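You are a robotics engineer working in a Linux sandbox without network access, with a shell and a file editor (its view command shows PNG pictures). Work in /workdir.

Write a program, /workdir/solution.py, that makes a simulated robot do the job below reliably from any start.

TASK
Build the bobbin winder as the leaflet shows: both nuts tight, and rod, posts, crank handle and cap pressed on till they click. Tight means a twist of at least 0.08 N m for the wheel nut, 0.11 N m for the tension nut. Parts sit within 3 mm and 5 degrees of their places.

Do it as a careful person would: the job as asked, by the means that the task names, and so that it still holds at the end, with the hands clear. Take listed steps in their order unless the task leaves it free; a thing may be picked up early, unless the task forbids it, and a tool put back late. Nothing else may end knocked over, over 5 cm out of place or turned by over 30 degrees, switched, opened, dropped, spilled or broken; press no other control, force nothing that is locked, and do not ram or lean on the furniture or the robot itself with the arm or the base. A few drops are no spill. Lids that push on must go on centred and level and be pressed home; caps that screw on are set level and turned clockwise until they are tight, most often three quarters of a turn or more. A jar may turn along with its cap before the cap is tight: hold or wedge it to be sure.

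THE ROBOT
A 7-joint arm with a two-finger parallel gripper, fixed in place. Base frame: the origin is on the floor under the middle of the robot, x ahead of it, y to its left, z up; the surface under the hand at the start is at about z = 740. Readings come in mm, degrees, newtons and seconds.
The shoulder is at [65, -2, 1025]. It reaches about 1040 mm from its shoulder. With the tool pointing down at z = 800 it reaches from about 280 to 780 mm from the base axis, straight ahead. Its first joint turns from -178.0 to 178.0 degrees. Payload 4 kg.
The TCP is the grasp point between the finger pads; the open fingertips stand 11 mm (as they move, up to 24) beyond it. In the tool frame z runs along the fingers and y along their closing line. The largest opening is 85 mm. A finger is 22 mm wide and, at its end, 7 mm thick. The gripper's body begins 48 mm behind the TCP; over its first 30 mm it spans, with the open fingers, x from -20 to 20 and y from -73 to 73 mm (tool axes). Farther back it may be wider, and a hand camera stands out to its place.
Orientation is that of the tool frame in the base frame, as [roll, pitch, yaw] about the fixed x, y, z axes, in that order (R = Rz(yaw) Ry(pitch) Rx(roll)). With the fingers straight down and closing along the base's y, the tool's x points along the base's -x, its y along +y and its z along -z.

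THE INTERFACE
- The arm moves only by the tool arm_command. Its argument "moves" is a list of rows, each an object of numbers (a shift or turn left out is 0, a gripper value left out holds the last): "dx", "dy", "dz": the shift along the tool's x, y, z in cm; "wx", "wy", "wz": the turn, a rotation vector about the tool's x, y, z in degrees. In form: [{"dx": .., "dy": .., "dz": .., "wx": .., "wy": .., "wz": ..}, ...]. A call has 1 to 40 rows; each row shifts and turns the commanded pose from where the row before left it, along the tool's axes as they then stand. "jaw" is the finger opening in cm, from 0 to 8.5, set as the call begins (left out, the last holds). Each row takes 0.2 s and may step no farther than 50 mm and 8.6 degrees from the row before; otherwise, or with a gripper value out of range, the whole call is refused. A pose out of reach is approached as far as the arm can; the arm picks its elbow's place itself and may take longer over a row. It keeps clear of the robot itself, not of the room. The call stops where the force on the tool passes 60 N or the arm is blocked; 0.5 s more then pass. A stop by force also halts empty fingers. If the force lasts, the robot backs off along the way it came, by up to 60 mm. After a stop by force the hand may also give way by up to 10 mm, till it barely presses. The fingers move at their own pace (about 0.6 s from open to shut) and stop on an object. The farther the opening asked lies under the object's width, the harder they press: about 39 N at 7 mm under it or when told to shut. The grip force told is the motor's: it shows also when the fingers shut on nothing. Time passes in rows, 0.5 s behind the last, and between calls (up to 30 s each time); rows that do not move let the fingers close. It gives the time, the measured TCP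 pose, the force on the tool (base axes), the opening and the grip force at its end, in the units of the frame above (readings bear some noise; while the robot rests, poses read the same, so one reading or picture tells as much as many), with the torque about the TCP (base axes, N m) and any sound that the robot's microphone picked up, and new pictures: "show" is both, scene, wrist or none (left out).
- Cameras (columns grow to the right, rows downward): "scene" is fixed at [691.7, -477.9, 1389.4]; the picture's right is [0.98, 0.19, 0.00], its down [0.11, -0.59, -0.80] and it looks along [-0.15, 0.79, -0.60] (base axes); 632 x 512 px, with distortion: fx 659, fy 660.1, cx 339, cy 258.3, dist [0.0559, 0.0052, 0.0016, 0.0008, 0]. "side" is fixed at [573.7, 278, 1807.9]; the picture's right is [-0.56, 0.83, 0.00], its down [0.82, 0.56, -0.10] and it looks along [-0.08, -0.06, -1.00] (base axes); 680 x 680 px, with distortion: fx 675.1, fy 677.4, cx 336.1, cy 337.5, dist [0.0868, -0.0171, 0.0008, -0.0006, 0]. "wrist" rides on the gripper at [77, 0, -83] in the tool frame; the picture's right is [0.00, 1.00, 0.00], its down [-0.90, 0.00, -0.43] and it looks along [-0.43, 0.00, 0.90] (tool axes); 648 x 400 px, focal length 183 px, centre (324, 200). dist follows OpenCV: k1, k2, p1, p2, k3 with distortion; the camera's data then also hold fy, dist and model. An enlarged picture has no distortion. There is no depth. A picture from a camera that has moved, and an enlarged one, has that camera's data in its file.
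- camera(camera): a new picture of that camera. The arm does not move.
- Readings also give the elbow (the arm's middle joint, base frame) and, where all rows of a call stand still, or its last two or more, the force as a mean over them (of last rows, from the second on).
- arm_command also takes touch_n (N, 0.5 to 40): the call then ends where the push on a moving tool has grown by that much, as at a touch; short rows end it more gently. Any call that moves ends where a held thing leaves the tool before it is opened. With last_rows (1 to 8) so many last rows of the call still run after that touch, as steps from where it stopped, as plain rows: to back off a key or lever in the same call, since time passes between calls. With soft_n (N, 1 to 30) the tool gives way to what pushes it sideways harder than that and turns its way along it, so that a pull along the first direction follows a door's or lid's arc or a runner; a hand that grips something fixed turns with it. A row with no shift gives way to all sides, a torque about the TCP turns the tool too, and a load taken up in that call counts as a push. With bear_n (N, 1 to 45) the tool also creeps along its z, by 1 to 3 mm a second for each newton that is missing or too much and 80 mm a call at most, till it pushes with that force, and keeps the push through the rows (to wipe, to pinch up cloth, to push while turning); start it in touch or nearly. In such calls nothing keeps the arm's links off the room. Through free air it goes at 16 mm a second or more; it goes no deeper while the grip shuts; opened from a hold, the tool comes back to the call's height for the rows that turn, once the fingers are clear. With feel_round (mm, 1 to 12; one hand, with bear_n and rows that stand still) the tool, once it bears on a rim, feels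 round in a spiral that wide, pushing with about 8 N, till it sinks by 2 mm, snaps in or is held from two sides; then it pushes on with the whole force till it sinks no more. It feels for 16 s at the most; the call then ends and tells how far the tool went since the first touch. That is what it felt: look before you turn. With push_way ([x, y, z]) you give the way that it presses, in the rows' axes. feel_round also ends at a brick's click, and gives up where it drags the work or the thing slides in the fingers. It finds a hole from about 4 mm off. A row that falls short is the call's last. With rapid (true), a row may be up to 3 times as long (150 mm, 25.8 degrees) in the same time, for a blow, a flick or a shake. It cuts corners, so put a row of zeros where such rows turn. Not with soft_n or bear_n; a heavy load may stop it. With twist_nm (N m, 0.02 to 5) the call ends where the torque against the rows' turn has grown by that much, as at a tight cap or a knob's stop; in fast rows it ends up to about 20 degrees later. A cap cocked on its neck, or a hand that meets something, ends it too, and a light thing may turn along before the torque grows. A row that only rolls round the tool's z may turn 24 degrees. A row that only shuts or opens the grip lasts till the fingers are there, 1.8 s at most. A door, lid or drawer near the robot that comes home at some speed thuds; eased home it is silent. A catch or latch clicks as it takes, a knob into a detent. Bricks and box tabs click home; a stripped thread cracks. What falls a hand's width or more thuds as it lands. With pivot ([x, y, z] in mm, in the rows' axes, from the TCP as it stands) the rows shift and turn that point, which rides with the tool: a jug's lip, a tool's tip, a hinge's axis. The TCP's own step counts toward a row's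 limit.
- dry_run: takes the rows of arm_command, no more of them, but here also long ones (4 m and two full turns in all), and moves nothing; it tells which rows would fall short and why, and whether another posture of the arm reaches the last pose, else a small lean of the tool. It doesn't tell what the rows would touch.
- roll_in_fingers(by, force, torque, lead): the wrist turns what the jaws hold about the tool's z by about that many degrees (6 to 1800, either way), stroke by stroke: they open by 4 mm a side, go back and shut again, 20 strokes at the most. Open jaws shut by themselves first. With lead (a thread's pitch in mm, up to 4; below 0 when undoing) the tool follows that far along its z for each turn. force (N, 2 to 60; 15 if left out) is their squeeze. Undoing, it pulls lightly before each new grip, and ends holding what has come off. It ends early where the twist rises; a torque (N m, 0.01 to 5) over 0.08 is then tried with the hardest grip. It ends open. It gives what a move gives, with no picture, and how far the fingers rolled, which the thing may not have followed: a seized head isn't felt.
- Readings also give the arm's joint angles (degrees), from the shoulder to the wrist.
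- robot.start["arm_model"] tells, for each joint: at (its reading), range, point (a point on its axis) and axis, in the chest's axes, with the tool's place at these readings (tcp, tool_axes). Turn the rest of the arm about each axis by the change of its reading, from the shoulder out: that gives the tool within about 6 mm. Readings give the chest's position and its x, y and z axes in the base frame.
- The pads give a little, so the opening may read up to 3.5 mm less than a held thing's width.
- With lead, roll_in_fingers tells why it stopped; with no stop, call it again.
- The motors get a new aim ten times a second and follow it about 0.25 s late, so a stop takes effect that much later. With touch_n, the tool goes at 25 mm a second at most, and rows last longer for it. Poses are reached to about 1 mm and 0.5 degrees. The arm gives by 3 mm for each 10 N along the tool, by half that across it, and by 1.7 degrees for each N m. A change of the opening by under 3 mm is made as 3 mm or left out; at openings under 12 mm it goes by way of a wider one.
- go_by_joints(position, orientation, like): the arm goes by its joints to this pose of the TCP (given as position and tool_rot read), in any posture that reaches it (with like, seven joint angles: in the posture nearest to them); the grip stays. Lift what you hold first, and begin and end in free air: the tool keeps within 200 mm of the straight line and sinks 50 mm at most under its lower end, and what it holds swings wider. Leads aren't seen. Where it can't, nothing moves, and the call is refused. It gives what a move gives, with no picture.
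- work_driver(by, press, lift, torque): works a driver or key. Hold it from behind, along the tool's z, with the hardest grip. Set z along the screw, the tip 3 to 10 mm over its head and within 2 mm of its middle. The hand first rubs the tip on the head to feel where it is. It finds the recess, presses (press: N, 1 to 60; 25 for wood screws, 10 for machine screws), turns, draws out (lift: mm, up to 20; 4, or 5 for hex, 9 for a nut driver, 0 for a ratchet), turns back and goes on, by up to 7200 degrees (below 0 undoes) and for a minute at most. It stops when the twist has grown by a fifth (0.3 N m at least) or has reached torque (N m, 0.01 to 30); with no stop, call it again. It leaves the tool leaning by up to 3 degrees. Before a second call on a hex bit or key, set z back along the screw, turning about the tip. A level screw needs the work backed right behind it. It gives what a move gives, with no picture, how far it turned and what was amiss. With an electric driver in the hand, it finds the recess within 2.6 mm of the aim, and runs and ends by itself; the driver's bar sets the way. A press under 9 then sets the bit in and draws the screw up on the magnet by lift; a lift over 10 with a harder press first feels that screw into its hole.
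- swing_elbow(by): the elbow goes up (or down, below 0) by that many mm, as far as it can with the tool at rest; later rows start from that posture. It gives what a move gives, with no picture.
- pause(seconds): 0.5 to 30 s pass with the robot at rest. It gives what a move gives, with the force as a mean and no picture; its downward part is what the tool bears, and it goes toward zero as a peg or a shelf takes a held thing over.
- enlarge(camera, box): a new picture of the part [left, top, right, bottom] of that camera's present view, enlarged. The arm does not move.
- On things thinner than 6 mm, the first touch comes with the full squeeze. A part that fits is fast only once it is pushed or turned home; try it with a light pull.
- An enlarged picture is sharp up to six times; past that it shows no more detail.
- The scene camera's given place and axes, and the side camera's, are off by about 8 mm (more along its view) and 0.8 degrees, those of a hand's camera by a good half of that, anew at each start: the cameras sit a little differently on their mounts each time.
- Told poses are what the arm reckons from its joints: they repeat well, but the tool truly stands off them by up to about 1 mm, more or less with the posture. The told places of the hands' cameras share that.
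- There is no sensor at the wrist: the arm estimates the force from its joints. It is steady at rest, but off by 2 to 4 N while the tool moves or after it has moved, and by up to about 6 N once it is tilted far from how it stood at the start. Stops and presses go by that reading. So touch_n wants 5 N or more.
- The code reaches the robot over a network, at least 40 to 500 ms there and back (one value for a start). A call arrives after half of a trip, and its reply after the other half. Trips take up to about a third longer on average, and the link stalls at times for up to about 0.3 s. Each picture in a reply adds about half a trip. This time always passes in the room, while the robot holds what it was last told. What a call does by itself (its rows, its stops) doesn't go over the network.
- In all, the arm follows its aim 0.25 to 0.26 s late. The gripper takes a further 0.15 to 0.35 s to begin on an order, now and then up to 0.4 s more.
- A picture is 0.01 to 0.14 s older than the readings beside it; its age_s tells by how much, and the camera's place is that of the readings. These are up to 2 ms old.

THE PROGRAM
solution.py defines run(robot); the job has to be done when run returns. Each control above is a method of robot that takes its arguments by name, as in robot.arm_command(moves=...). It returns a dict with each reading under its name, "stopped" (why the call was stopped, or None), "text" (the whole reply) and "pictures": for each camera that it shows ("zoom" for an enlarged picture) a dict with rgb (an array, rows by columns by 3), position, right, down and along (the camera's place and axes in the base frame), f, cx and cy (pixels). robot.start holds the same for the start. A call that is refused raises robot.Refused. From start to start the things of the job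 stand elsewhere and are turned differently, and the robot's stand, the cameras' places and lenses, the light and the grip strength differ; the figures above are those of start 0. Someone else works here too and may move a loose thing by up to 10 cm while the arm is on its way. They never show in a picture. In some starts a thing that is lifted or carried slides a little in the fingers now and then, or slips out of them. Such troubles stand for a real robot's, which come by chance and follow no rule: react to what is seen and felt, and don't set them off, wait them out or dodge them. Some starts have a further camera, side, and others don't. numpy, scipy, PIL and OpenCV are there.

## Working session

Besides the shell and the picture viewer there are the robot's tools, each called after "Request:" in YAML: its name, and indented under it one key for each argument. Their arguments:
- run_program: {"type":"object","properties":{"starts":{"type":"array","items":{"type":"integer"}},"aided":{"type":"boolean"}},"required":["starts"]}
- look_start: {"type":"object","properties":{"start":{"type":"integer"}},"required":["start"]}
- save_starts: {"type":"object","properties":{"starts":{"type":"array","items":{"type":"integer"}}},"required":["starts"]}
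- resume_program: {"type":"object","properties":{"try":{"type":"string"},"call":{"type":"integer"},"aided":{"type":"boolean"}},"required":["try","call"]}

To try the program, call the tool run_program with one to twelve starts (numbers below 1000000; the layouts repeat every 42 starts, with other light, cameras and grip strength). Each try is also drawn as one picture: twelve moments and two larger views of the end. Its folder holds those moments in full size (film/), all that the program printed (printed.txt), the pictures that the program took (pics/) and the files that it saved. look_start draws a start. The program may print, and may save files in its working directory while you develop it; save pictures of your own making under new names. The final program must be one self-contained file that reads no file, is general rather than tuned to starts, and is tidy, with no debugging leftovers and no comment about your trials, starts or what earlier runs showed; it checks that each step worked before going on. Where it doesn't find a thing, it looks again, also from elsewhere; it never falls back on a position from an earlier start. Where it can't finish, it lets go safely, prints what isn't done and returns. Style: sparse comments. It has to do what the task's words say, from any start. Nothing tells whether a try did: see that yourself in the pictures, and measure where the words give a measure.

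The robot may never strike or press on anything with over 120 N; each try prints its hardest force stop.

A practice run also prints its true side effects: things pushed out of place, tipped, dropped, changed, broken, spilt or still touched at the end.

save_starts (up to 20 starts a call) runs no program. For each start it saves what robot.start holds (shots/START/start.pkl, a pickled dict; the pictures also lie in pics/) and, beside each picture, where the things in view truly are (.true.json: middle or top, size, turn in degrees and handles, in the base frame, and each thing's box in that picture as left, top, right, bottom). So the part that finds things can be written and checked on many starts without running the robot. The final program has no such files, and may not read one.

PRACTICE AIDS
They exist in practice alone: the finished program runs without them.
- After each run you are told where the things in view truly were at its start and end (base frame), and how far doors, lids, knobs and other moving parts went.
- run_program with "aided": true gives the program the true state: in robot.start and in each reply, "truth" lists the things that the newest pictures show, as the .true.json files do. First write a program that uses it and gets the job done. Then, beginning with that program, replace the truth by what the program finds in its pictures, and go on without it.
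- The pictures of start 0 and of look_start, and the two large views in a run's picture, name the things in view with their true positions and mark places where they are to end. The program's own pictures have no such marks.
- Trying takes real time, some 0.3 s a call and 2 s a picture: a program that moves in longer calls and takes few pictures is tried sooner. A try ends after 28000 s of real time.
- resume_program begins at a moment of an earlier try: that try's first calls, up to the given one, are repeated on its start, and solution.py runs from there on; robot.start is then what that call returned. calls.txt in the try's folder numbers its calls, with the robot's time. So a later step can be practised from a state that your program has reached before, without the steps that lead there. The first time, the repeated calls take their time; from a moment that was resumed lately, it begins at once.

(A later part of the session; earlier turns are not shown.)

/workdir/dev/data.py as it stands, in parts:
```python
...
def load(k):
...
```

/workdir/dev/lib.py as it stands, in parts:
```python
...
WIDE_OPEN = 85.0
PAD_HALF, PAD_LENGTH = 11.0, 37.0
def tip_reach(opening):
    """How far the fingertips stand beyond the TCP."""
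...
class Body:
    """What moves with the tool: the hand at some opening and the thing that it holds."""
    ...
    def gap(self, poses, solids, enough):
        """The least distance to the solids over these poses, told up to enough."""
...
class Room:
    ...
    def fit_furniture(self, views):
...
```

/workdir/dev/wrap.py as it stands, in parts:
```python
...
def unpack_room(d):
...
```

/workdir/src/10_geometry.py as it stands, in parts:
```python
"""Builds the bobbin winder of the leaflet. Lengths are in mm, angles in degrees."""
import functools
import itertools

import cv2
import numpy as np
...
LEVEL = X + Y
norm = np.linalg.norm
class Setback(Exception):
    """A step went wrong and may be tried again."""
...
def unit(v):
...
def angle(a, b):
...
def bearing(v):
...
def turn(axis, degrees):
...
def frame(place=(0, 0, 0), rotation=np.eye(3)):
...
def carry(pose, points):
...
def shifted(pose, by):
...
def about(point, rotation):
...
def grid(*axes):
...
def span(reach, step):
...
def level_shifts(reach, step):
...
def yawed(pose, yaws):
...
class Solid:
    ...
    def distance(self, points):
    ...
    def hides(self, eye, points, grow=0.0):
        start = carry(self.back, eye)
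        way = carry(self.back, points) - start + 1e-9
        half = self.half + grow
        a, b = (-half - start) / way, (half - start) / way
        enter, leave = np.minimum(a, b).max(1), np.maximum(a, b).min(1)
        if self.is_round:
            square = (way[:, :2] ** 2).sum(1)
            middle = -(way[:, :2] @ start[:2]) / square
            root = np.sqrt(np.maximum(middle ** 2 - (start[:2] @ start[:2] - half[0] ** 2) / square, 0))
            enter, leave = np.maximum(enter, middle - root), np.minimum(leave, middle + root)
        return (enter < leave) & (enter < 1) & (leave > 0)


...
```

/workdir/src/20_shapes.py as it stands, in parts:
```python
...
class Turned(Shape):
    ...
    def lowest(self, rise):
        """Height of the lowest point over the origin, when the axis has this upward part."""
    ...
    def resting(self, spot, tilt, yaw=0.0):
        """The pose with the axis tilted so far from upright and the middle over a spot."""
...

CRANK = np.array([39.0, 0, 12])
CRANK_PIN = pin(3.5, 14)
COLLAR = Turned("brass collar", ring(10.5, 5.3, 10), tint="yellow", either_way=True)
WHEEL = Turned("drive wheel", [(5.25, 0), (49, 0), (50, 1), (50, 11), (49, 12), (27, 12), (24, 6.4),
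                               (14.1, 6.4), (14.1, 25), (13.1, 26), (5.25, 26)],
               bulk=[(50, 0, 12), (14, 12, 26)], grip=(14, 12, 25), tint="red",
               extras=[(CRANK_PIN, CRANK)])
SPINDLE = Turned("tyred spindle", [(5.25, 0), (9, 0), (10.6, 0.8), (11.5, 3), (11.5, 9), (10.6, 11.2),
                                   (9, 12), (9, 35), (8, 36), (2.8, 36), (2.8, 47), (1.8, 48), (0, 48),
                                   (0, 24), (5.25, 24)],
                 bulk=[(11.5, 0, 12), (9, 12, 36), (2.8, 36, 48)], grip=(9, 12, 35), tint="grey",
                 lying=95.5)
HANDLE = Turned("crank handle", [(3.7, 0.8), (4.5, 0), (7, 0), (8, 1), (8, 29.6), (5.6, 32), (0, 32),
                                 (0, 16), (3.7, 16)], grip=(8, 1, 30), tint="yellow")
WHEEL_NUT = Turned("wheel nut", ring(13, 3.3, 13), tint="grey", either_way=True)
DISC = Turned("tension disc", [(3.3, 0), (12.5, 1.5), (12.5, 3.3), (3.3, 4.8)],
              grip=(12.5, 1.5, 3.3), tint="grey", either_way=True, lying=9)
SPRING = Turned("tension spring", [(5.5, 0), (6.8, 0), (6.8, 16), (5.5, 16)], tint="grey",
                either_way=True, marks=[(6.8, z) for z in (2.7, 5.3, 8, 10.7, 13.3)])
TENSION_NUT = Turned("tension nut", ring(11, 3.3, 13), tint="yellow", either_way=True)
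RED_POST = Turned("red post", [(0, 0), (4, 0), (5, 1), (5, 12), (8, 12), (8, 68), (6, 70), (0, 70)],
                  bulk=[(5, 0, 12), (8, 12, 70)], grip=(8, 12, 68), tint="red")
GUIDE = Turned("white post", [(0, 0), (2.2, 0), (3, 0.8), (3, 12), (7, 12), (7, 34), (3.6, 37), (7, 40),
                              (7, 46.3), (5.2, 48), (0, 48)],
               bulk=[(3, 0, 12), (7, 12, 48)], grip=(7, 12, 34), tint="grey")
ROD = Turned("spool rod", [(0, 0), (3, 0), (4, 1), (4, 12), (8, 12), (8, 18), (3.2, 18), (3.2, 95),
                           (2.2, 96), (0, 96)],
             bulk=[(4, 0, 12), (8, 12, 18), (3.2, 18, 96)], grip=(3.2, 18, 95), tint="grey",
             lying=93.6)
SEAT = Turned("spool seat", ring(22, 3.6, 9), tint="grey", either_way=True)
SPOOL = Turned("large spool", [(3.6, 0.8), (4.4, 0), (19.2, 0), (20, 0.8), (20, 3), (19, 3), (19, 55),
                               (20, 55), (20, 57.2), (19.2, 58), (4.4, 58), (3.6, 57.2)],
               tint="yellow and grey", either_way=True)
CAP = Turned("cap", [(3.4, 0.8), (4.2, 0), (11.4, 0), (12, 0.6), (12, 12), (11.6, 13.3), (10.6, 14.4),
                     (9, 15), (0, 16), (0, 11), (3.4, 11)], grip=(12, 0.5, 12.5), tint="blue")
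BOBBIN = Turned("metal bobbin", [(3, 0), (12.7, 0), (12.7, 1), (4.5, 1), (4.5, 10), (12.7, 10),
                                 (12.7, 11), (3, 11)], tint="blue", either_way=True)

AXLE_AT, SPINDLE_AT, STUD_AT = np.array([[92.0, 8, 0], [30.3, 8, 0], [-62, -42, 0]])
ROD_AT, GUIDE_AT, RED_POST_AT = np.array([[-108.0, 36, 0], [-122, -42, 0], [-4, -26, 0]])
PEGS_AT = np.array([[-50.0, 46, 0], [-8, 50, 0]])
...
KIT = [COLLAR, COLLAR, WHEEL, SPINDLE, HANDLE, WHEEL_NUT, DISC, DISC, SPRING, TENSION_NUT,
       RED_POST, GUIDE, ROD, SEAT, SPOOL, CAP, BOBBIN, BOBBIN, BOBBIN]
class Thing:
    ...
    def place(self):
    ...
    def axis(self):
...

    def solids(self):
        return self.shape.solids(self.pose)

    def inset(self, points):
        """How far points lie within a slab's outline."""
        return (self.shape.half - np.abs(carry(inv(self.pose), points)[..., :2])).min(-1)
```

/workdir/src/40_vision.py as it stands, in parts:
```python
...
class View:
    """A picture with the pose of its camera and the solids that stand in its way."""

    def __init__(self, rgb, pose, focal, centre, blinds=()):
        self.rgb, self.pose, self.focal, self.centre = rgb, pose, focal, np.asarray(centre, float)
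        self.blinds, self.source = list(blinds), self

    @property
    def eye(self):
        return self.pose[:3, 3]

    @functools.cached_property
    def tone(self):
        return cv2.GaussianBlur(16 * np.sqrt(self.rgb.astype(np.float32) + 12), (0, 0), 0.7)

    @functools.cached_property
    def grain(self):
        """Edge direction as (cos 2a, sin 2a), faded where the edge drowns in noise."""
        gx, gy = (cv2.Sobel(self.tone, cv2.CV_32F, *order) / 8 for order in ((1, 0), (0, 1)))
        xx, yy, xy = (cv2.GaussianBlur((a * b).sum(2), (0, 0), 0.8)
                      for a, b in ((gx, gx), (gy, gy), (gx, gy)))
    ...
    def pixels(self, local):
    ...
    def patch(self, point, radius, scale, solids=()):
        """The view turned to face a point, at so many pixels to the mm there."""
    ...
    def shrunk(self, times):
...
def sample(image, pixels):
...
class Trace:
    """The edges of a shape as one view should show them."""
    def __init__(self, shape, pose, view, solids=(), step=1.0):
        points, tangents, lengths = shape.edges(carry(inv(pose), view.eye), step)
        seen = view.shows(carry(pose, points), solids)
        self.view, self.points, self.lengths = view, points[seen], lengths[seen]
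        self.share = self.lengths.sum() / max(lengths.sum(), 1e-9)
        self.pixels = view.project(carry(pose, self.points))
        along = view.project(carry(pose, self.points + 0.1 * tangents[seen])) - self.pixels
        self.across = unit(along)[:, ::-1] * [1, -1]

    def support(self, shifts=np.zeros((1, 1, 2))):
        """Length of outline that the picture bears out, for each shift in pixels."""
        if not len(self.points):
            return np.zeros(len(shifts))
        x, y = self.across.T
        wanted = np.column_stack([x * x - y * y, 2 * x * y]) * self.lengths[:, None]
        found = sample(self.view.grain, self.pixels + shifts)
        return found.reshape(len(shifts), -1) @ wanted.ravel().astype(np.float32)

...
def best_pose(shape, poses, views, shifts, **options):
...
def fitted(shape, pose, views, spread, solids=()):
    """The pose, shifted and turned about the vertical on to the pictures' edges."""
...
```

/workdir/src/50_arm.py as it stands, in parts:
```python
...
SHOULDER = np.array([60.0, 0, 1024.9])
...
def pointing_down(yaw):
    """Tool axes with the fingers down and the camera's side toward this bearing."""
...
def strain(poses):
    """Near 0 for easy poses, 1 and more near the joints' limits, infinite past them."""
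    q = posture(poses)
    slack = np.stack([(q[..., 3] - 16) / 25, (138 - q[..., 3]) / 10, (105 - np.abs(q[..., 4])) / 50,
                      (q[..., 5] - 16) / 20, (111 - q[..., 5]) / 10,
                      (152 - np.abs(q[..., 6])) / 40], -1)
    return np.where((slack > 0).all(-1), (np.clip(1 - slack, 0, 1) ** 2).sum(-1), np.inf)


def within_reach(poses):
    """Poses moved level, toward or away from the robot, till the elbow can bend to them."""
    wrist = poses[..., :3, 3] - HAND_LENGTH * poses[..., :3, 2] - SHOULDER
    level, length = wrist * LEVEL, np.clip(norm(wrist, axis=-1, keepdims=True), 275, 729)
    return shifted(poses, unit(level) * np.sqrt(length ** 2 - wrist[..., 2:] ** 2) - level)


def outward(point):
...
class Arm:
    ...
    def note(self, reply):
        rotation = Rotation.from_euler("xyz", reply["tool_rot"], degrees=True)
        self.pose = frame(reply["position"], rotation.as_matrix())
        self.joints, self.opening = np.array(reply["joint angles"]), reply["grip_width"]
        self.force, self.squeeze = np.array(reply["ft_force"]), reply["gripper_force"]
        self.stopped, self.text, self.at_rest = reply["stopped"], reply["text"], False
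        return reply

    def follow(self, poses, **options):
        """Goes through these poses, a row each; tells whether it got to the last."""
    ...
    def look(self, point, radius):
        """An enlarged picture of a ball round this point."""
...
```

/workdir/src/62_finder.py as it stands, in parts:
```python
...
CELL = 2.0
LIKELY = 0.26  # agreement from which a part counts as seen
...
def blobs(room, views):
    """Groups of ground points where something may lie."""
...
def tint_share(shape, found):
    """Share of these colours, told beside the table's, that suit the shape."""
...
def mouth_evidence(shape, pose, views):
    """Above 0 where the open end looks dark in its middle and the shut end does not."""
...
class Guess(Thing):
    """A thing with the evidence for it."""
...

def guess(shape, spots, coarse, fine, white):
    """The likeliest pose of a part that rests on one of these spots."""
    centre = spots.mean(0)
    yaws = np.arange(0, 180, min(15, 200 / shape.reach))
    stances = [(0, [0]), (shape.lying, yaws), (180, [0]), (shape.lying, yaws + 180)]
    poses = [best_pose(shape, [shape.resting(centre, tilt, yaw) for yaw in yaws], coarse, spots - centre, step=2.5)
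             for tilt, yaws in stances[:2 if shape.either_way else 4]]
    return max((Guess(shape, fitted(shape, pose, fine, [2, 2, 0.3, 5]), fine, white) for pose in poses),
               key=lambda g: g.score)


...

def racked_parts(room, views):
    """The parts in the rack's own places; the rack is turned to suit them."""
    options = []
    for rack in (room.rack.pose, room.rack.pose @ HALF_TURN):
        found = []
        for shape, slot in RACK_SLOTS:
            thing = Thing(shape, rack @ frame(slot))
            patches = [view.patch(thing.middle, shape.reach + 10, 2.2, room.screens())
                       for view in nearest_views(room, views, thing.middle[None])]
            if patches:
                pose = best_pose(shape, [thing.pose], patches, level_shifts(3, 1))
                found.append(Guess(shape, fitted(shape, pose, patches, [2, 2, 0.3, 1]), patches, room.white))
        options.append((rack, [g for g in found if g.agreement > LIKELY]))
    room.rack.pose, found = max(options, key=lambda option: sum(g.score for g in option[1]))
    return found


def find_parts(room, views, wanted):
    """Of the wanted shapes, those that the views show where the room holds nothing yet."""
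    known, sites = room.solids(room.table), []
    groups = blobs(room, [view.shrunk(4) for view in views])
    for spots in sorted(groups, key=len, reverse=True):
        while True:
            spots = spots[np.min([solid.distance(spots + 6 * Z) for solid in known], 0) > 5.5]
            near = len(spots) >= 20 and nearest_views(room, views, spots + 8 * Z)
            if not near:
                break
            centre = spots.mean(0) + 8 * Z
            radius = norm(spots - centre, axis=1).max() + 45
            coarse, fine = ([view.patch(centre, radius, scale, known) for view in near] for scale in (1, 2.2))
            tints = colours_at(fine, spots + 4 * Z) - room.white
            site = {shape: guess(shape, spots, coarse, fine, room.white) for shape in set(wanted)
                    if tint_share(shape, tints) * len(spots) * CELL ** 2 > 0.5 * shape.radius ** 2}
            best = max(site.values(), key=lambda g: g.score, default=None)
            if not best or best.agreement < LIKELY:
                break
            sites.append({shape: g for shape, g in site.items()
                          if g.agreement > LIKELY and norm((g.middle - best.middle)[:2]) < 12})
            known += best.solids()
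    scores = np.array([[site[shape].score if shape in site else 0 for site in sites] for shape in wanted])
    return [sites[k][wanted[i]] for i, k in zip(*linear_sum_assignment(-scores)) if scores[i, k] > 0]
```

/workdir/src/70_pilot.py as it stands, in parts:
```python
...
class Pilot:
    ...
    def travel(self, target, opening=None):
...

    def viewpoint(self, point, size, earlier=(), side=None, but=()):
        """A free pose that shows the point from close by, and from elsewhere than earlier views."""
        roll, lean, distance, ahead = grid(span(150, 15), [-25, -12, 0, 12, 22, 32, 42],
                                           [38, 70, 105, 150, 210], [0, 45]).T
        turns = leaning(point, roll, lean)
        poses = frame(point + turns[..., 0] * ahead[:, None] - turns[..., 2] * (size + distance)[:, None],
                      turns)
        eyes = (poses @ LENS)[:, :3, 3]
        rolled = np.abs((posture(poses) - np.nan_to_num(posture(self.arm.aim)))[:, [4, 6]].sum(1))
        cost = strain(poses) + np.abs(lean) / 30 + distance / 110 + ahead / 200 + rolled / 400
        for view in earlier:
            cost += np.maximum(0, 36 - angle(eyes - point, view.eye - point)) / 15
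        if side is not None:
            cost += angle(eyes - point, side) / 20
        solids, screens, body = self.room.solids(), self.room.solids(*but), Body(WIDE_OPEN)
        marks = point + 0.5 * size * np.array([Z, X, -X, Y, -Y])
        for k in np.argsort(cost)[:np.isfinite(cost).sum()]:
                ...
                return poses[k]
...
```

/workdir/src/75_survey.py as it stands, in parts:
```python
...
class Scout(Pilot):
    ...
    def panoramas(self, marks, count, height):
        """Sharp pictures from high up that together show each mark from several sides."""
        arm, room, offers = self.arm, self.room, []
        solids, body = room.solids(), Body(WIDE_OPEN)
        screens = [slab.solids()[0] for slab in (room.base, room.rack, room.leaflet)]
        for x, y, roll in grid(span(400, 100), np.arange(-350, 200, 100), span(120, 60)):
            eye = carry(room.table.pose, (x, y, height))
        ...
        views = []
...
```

```bash
cd /workdir && python3 - <<'E'
s=open('src/50_arm.py').read()
s=s.replace("(138 - q[..., 3]) / 10","(143 - q[..., 3]) / 14").replace("275, 729","265, 729")
s=s.replace('''reply["text"], False
''','''reply["text"], False
        self.clicks += any(line.startswith("heard") and ("snap" in line or "click" in line)
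                           for line in self.text.splitlines())
''')
open('src/50_arm.py','w').write(s)

s=open('src/40_vision.py').read()
s=s.replace('''        found = sample(self.view.grain, self.pixels + shifts)
''','''        pixels, shifts = self.pixels.astype(np.float32), shifts.astype(np.float32)
        found = cv2.remap(self.view.grain, pixels[:, 0] + shifts[..., 0], pixels[:, 1] + shifts[..., 1],
                          cv2.INTER_LINEAR)
''').replace("        self.share = self.lengths.sum() / max(lengths.sum(), 1e-9)\n","")
open('src/40_vision.py','w').write(s)

s=open('src/10_geometry.py').read()
i=s.index("        start = carry(self.back, eye)");j=s.index("        return (enter < leave)")
s=s[:i]+'''        start, half = carry(self.back, eye)[:, None], self.half[:, None] + grow
        way = self.back[:3, :3] @ (points - eye).T + 1e-9
        a, b = (-half - start) / way, (half - start) / way
        enter, leave = np.minimum(a, b).max(0), np.maximum(a, b).min(0)
        if self.is_round:
            square = way[0] ** 2 + way[1] ** 2
            middle = -(way[0] * start[0] + way[1] * start[1]) / square
            outside = start[0] ** 2 + start[1] ** 2 - half[0] ** 2
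            root = np.sqrt(np.maximum(middle ** 2 - outside / square, 0))
            enter, leave = np.maximum(enter, middle - root), np.minimum(leave, middle + root)
'''+s[j:]
open('src/10_geometry.py','w').write(s)

s=open('src/20_shapes.py').read()
s=s.replace('CRANK = np.array','STEEL = "grey, or yellow or green where it mirrors"\nCRANK = np.array')
s=s.replace('grip=(9, 12, 35), tint="grey"','grip=(9, 12, 35), tint=STEEL').replace('3.3), tint="grey"','3.3), tint=STEEL').replace('(5.5, 16)], tint="grey"','(5.5, 16)], tint=STEEL').replace('95), tint="grey"','95), tint=STEEL')
s=s.replace('(12.7, 11), (3, 11)], tint="blue", either_way=True)','(12.7, 11), (3, 11)], grip=(12.7, 10, 11), tint="blue", either_way=True)')
s=s.replace('''    def inset(self''','''    def reversed(self):
        return Thing(self.shape, self.pose @ about(Z * self.shape.height / 2, turn(X, 180)))

    def inset(self''')
open('src/20_shapes.py','w').write(s)

s=open('src/62_finder.py').read()
s=s.replace('''    return max((Guess(shape, fitted(shape, pose, fine, [2, 2, 0.3, 5]), fine, white) for pose in poses),
               key=lambda g: g.score)
''','''    return max((refined(shape, pose, fine, white) for pose in poses), key=lambda g: g.score)
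''').replace('''def guess(shape''','''def refined(shape, pose, views, white, leeway=0.3):
    if shape is WHEEL:
        pose = max(yawed(pose, span(180, 1.5)),
                   key=lambda p: sum(Trace(CRANK_PIN, p @ frame(CRANK), v).support()[0] for v in views))
    return Guess(shape, fitted(shape, pose, views, [2, 2, leeway, 5]), views, white)


def guess(shape''').replace("Guess(shape, fitted(shape, pose, patches, [2, 2, 0.3, 1]), patches, room.white)","refined(shape, pose, patches, room.white)")
i=s.index("            site = {shape: guess");j=s.index("            best = max(site")
s=s[:i]+'''            site = {}
            for shape in sorted(dict.fromkeys(wanted), key=lambda shape: -shape.radius):
                if tint_share(shape, tints) * len(spots) * CELL ** 2 > 0.5 * shape.radius ** 2:
                    site[shape] = guess(shape, spots, coarse, fine, room.white)
                    if shape.radius > 15 and site[shape].agreement > 0.45:
                        break
'''+s[j:]
s=s.replace('''def find_parts(room, views, wanted):
    """Of the wanted shapes, those that the views show where the room holds nothing yet."""
    known, sites = room.solids(room.table), []
    groups = blobs(room, [view.shrunk(4) for view in views])
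''','''def unexplained(spots, solids):
    return spots[np.min([solid.distance(spots + 6 * Z) for solid in solids], 0) > 5.5]


def find_parts(room, views, groups, wanted):
    """Of the wanted shapes, those on these groups of spots, where the room holds nothing yet."""
    known, sites = room.solids(room.table), []
''').replace("spots = spots[np.min([solid.distance(spots + 6 * Z) for solid in known], 0) > 5.5]","spots = unexplained(spots, known)")
s=s.replace('''def racked_parts(room, views):''','''def racked_parts(room, views, wanted):''').replace('''            if patches:
''','''            if patches and [g.shape for g in found].count(shape) < wanted.count(shape):
''').replace('''                found.append(refined(shape, pose, patches, room.white))
        options.append((rack, [g for g in found if g.agreement > LIKELY]))''','''                part = refined(shape, pose, patches, room.white)
                found += [part] * int(part.agreement > LIKELY)
        options.append((rack, found))''')
open('src/62_finder.py','w').write(s)

s=open('src/70_pilot.py').read()
s=s.replace('''            cost += angle(eyes - point, side) / 20
''','''            cost += 5 * np.maximum(0, 0.7 - np.abs(unit(eyes - point) @ end_on))
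''').replace("side=None","end_on=None").replace("if side is not None","if end_on is not None")
open('src/70_pilot.py','w').write(s)

s=open('src/75_survey.py').read()
s=s.replace('''        solids, body = room.solids(), Body(WIDE_OPEN)
        screens = [slab.solids()[0] for slab in (room.base, room.rack, room.leaflet)]
''','''        solids, screens, body = room.solids(), room.screens(), Body(WIDE_OPEN)
''')
s+='''
    def missing(self):
        shapes = list(KIT)
        for thing in self.room.built + self.room.loose:
            shapes.remove(thing.shape)
        return shapes

    def survey(self, height=380, count=7):
        """Finds every loose part anew."""
        room = self.room
        views = self.panoramas(room.ground(30).reshape(-1, 3) + 8 * Z, count, height)
        small = [view.shrunk(4) for view in views]
        room.fit_furniture(small)
        room.loose = []
        room.loose += racked_parts(room, views, self.missing())
        groups = blobs(room, small)
        room.loose += find_parts(room, views, groups, self.missing())
        for spots in sorted(groups, key=lambda spots: -room.leaflet.solids()[0].distance(spots).min()):
            spots = unexplained(spots, room.solids(room.table))
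            if self.missing() and len(spots) >= 20 and np.ptp(spots, axis=0).max() < 130:
                centre = spots.mean(0) + 8 * Z
                with contextlib.suppress(Setback):
                    close = self.close_views(centre, 30, norm(spots - centre, axis=1).max() + 30)
                    room.loose += find_parts(room, close, [spots], self.missing())

    def close_views(self, point, size, radius, end_on=None, but=(), earlier=()):
        views = []
        for side in (end_on, None):
            self.travel(self.viewpoint(point, size, [*earlier, *views], side, but), WIDE_OPEN)
            views.append(self.arm.look(point, radius))
        return views

    def patches(self, views, thing, radius, but):
        solids = self.room.solids(self.room.table, thing, *but)
        return [[view.patch(thing.middle, radius, scale, solids) for view in views] for scale in (1.5, 4)]

    def inspect(self, thing):
        """Looks closely at a loose part and sets its pose right."""
        room, shape, views = self.room, thing.shape, []
        radius, lies = shape.reach + 16, abs(thing.axis[2]) < 0.5
        for _ in range(2):
            end_on = thing.axis if lies and shape in (HANDLE, CAP) else None
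            views += self.close_views(thing.middle, thing.top - thing.middle[2], radius, end_on, [thing], views)
            coarse, fine = self.patches(views, thing, radius, [])
            poses = [thing.pose] + [thing.reversed().pose] * (shape in (HANDLE, CAP, GUIDE) and (lies or shape is CAP))
            poses = [about(thing.middle, turn(Z, yaw)) @ pose for pose in poses for yaw in span(24 * lies, 4)]
            poses = [best_pose(shape, some, coarse, level_shifts(10, 1), step=2)
                     for some in np.reshape(poses, (-1, 13 if lies else 1, 4, 4))]
            best = max((refined(shape, pose, fine, room.white) for pose in poses), key=lambda g: g.score)
            if best.agreement > LIKELY and (end_on is None or mouth_evidence(shape, best.pose, fine) > 0.4):
                thing.pose = best.pose
                return
        raise Setback(f"the {shape.name} is not where it was")
'''
open('src/75_survey.py','w').write(s)
s=open('src/20_shapes.py').read()
s=s.replace('''    def solids(self):
        return self.shape''','''    @property
    def top(self):
        return self.place[2] - self.shape.lowest(-self.axis[2])

    def solids(self):
        return self.shape''')
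open('src/20_shapes.py','w').write(s)
s=open('src/10_geometry.py').read()
s=s.replace("import functools","import contextlib\nimport functools").replace("import itertools\n","import itertools\nfrom collections import namedtuple\n")
open('src/10_geometry.py','w').write(s)
E
cat > src/65_planner.py <<'E'
# ---------------------------------------------------------------- choosing a grasp

PITCHES = [0, 12, 24, 31, 37, 45, 53, 66, 78, 90, 102, 114, 127, 135, 143, 156, 168]
SPINS = frame(rotation=turn(Z, np.arange(0, 360, 7.5)))
Grips = namedtuple("Grips", "poses costs width")  # tool poses in a part's frame, all turned alike
Station = namedtuple("Station", "cost pose opening")
Plan = namedtuple("Plan", "cost width take leave goal drop")


@functools.lru_cache(maxsize=None)
def grips_of(shape):
    """Ways to hold a part: across its axis at many pitches, and by its two ends."""
    radius, low, high = shape.grip
    line = np.linspace(low, high, 30)
    wider = np.array([z for r, a, b in shape.bulk if r > radius + 0.3 for z in np.linspace(a, b, 10)])
    tips = grid(span(12, 2), [0], np.arange(low - 6, high + 6, max(1.0, (high - low) / 16)))
    families = []
    for pitch in {*PITCHES, *(-p for p in PITCHES), 180}:
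        axes = turn(Y, pitch) @ pointing_down(0)

        def depth(heights):
            x, _, z = np.moveaxis((heights[:, None] * Z - tips[:, None]) @ axes, -1, 0)
            side = PAD_HALF - np.abs(x)
            return np.min([side, -z, z + PAD_LENGTH - 4, 0.7 * (side - z) - 1], axis=0)

        contact = np.clip((depth(line) - 1) / 4, 0, 1).mean(1) * (high - low)
        good = (contact >= min(0.8 * (high - low), 3.3 + 0.05 * (high - low))) & (depth(wider) < -1.9).all(1)
        costs = 1.5 * np.exp(-contact / min(high - low, 8)) + 0.04 * (PAD_HALF - depth(line).max(1))
        poses = frame(tips - axes[:, 2] * tip_reach(2 * radius), axes)
        families.append(Grips(poses[good], costs[good], 2 * radius))
    if shape.height < 72:
        tips = grid(np.arange(4, max(5.5, shape.radius - 1)), span(7, 1.75), [shape.height / 2])
        poses = frame(tips - X * tip_reach(shape.height), np.column_stack([Y, Z, X]))
        families.append(Grips(poses, 1.2 + 0.08 * np.abs(tips[:, 1]) + 2 / tips[:, 0], shape.height))
    return [family for family in families if len(family.costs)]


def awkwardness(poses):
    """Cost of the arm's posture and the hand's tilt."""
    tilt, cant = angle(poses[..., :3, 2], -Z), np.abs(angle(poses[..., :3, 1], Z) - 90)
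    return np.where((tilt < 57) & (cant < 17), 1.5 * strain(poses) + tilt / 45 + cant / 12, np.inf)


def finger_room(poses, opening, solids):
    """Least distance of the fingers from the solids, for many poses at once."""
    tip, h = tip_reach(opening), opening / 2
    points = np.vstack([grid(span(11, 5.5), [h, h + 7], [tip]), grid([-11, 11], [h, h + 7], tip - np.array([8, 16])),
                        grid(span(9, 4.5), [h + 13.5], [tip - 5]), grid([-9, 9], [h + 13.5], [tip - 15])])
    points = np.vstack([points, points * [1, -1, 1]]) @ np.swapaxes(poses[:, :3, :3], 1, 2) + poses[:, None, :3, 3]
    room = np.full(len(poses), 9.0)
    for solid in solids:
        room = np.minimum(room, solid.distance(points.reshape(-1, 3)).reshape(len(poses), -1).min(1))
    return room


class Site:
    """A pose of a part at which the hand is to take or leave it."""

    def __init__(self, thing, solids, cost=0.0, drop=0.0):
        self.thing, self.cost, self.drop = thing, cost + drop / 6, drop
        self.pose = shifted(thing.pose, Z * drop)
        self.solids = thing.shape.solids(self.pose) + solids
        self.near = [s for s in self.solids if s.distance(thing.middle[None])[0] < thing.shape.reach + 30]

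    def spin_costs(self, grips):
        return self.cost + awkwardness(self.pose @ SPINS @ grips.poses[grips.costs.argmin()])

    def stations(self, grips):
        """Costs by grip and way, the tool's poses, and the ways' openings."""
        spin_costs = self.spin_costs(grips)
        spins = np.flatnonzero(np.isfinite(spin_costs))
        poses = self.pose @ SPINS[spins] @ grips.poses[:, None]
        flat, costs, openings = poses.reshape(-1, 4, 4), [], grips.width + np.array([11.0, 5.0])
        for opening in openings:
            cost = np.full(len(flat), np.inf)
            free = finger_room(flat, opening, self.near) > 1.45
            if free.any():
                beside = finger_room(shifted(flat[free], 3.5 * Z), opening, self.near)
                cost[free] = np.maximum(0, 5 - beside) ** 2 / 8
            costs.append(cost.reshape(poses.shape[:2]) + spin_costs[spins])
        return np.hstack(costs), np.hstack([poses, poses]), openings.repeat(len(spins))

    def lets_in(self, pose, opening):
        way = shifted(pose, np.array([0, 12, 30])[:, None] * Z)
        return np.isfinite(strain(way)).all() and Body(opening).gap(way, self.solids, 1.3) >= 1.3


def plan_move(sources, targets, limit=np.inf):
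    """The cheapest grasp, if under the limit, that takes a part from a source to a target."""
    options, best, tables = [], None, {}
    for number, grips in enumerate(grips_of(sources[0].thing.shape)):
        least = {site: site.spin_costs(grips).min() for site in sources + targets}
        options += [(least[a] + least[b] + grips.costs.min(), number, grips, (a, b))
                    for a in sources for b in targets]
    for bound, number, grips, ends in sorted(options, key=lambda option: option[0]):
        if bound >= limit - 0.15:
            break
        for site in ends:
            if (site, number) not in tables:
                tables[site, number] = site.stations(grips)
        for _ in range(40):
            total = grips.costs + sum(tables[site, number][0].min(1) for site in ends)
            k, stations = total.argmin(), []
            if total[k] >= limit:
                break
            for site in ends:
                costs, poses, openings = tables[site, number]
                way = costs[k].argmin()
                if site.lets_in(poses[k, way], openings[way]):
                    stations.append(Station(costs[k, way], poses[k, way], openings[way]))
                else:
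                    costs[poses[:, way, 2, 3] < poses[k, way, 2, 3] + 1.5, way] = np.inf
            if len(stations) == 2:
                limit, best = total[k], Plan(total[k], grips.width, *stations, ends[1].thing, ends[1].drop)
    return best


def free_spots(room, thing, count=3):
    """Bare places on the table, in easy reach and with room round them."""
    ground = room.ground(15).reshape(-1, 3)
    ground = ground[ground[:, 2] == room.table.place[2]]
    clear = np.min([room.table.inset(ground)]
                   + [s.distance(ground + 8 * Z) for s in room.solids(room.table, thing)], axis=0)
    costs = (np.maximum(0, thing.shape.reach + 50 - clear) ** 2 / 400 + norm(ground - thing.middle, axis=1) / 600
             + (np.maximum(0, np.abs(norm((ground - SHOULDER)[:, :2], axis=1) - 480) - 60) / 100) ** 2)
    costs[clear < thing.shape.reach + 12] = np.inf
    spots = []
    while len(spots) < count and np.isfinite(costs).any():
        spots.append(ground[costs.argmin()])
        costs[norm(ground - spots[-1], axis=1) < 70] = np.inf
    return spots


def stopovers(room, thing):
    """Sets of sites to put a part down at for a better grasp, the most helpful first."""
    shape, solids, spots = thing.shape, room.solids(thing), free_spots(room, thing)
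    stances = [[(0, 0)], [(shape.lying, yaw) for yaw in (0, 90, 180, 270)], [(180, 0)]]
    if shape in (GUIDE, ROD, RED_POST):
        stances = stances[1:2]
    for some in stances:
        yield [Site(Thing(shape, shape.resting(spot, tilt, yaw + bearing(outward(spot)))), solids, 0.3 * k, drop)
               for k, spot in enumerate(spots) for tilt, yaw in some for drop in (0, 3)[:1 + (tilt == 0)]]


def plan_part(room, thing, goal, most_drop):
    """The next move that brings a part to its goal, or nearer to it."""
    solids = room.solids(thing)
    ends = [thing, thing.reversed()] if thing.shape.either_way else [thing]
    sources = [Site(end, solids) for end in ends]
    direct = plan_move(sources, [Site(goal, solids, 0, drop) for drop in (0, 3, 6, 10, 16) if drop <= most_drop])
    for sites in stopovers(room, thing):
        if direct and direct.cost < 4.5:
            break
        staged = plan_move(sources, sites, direct.cost - 3 if direct else np.inf)
        if staged or direct:
            return staged or direct
    return direct
E
cat > src/68_steps.py <<'E'
# ---------------------------------------------------------------- the leaflet's steps

# A part ends at a height over a place on the base, and first meets its pin or hole a rise above that.
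Step = namedtuple("Step", "shape at height rise finish", defaults=[None])
STEPS = [
    Step(COLLAR, AXLE_AT, 0, 48.5), Step(COLLAR, SPINDLE_AT, 0, 29.6),
    Step(WHEEL, AXLE_AT, 10, 38.5), Step(SPINDLE, SPINDLE_AT, 10, 19.6),
    Step(WHEEL_NUT, AXLE_AT, 37.5, 11, "screw"), Step(HANDLE, CRANK * LEVEL, CRANK[2], 14, "press"),
    Step(DISC, STUD_AT, 7.5, 39.1), Step(DISC, STUD_AT, 12.3, 34.3),
    Step(SPRING, STUD_AT, 17.3, 29.3),
    Step(TENSION_NUT, STUD_AT, 33.5, 13.1, "screw"),
    Step(GUIDE, GUIDE_AT, -12, 12, "press"), Step(RED_POST, RED_POST_AT, -12, 12, "press"),
    Step(ROD, ROD_AT, -12, 12, "press"),
    Step(SEAT, ROD_AT, 6, 78),
    Step(SPOOL, ROD_AT, 15, 69),
    Step(CAP, ROD_AT, 73, 11, "press"),
    Step(BOBBIN, PEGS_AT[0], 0, 12), Step(BOBBIN, PEGS_AT[1], 0, 12), Step(BOBBIN, SPINDLE_AT, 46, 12)]
SHORT_OF_HOME = {None: 0.0, "press": 1.5, "screw": 6.0}  # where a part comes to rest by itself


def home_of(step, room):
    carrier = next(t for t in room.built if t.shape is WHEEL) if step.shape is HANDLE else room.base
    return Thing(step.shape, carrier.pose @ frame(step.at + Z * step.height))
E
python3 dev/build.py dev/wrap.py dev/x1.py; cd dev; cat > t10.py <<'E'
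from data import *
for k in map(int,sys.argv[1:]):
    room=unpack_room(pickle.load(open(f'/tmp/found{k}.pkl','rb')));out=[];t0=time.time()
    for st in STEPS:
        home=home_of(st,room);goal=Thing(st.shape,shifted(home.pose,Z*SHORT_OF_HOME[st.finish]))
        th=next((t for t in room.loose if t.shape is st.shape),None);s=st.shape.name.split()[-1]+':';t=time.time();show=False
        for n in range(4 if th else 0):
            p=plan_part(room,th,goal,(st.rise-SHORT_OF_HOME[st.finish])/3)
            if not p: s+=' NONE';show=True;break
            s+=' %.1f(%d>%d%s%s)'%(p.cost,angle(p.take.pose[:3,2],-Z).round(),angle(p.leave.pose[:3,2],-Z).round(),' d%d'%p.drop if p.drop else '',' end' if p.width!=2*st.shape.grip[0] else '');show|=p.cost>2.2
            if p.goal is goal: break
            th.pose=p.goal.pose;s+='@%d'%angle(th.axis,Z).round()
        if th: room.loose.remove(th)
        room.built.append(home)
        if show or time.time()-t>4: out.append(s+' %.0fs'%(time.time()-t))
    print(k,'%.0fs'%(time.time()-t0),' | '.join(out),flush=True)
E
export OMP_NUM_THREADS=1 OPENBLAS_NUM_THREADS=1; timeout 500 python3 t10.py 0 > /tmp/a & timeout 500 python3 t10.py 2 > /tmp/b; wait; cat /tmp/a /tmp/b
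```

```text
0 11s handle: 2.1(24>24)@90 3.5(37>53) 1s | post: 0.6(0>0)@90 0.6(0>0)@90 0.6(0>0)@90 0.6(0>0)@90 5s | seat: 2.5(31>31) 1s
2 9s wheel: 2.7(31>31) 0s | seat: 2.4(31>31) 2s | cap: 3.0(53>37)@90 3.7(37>53) 1s
```

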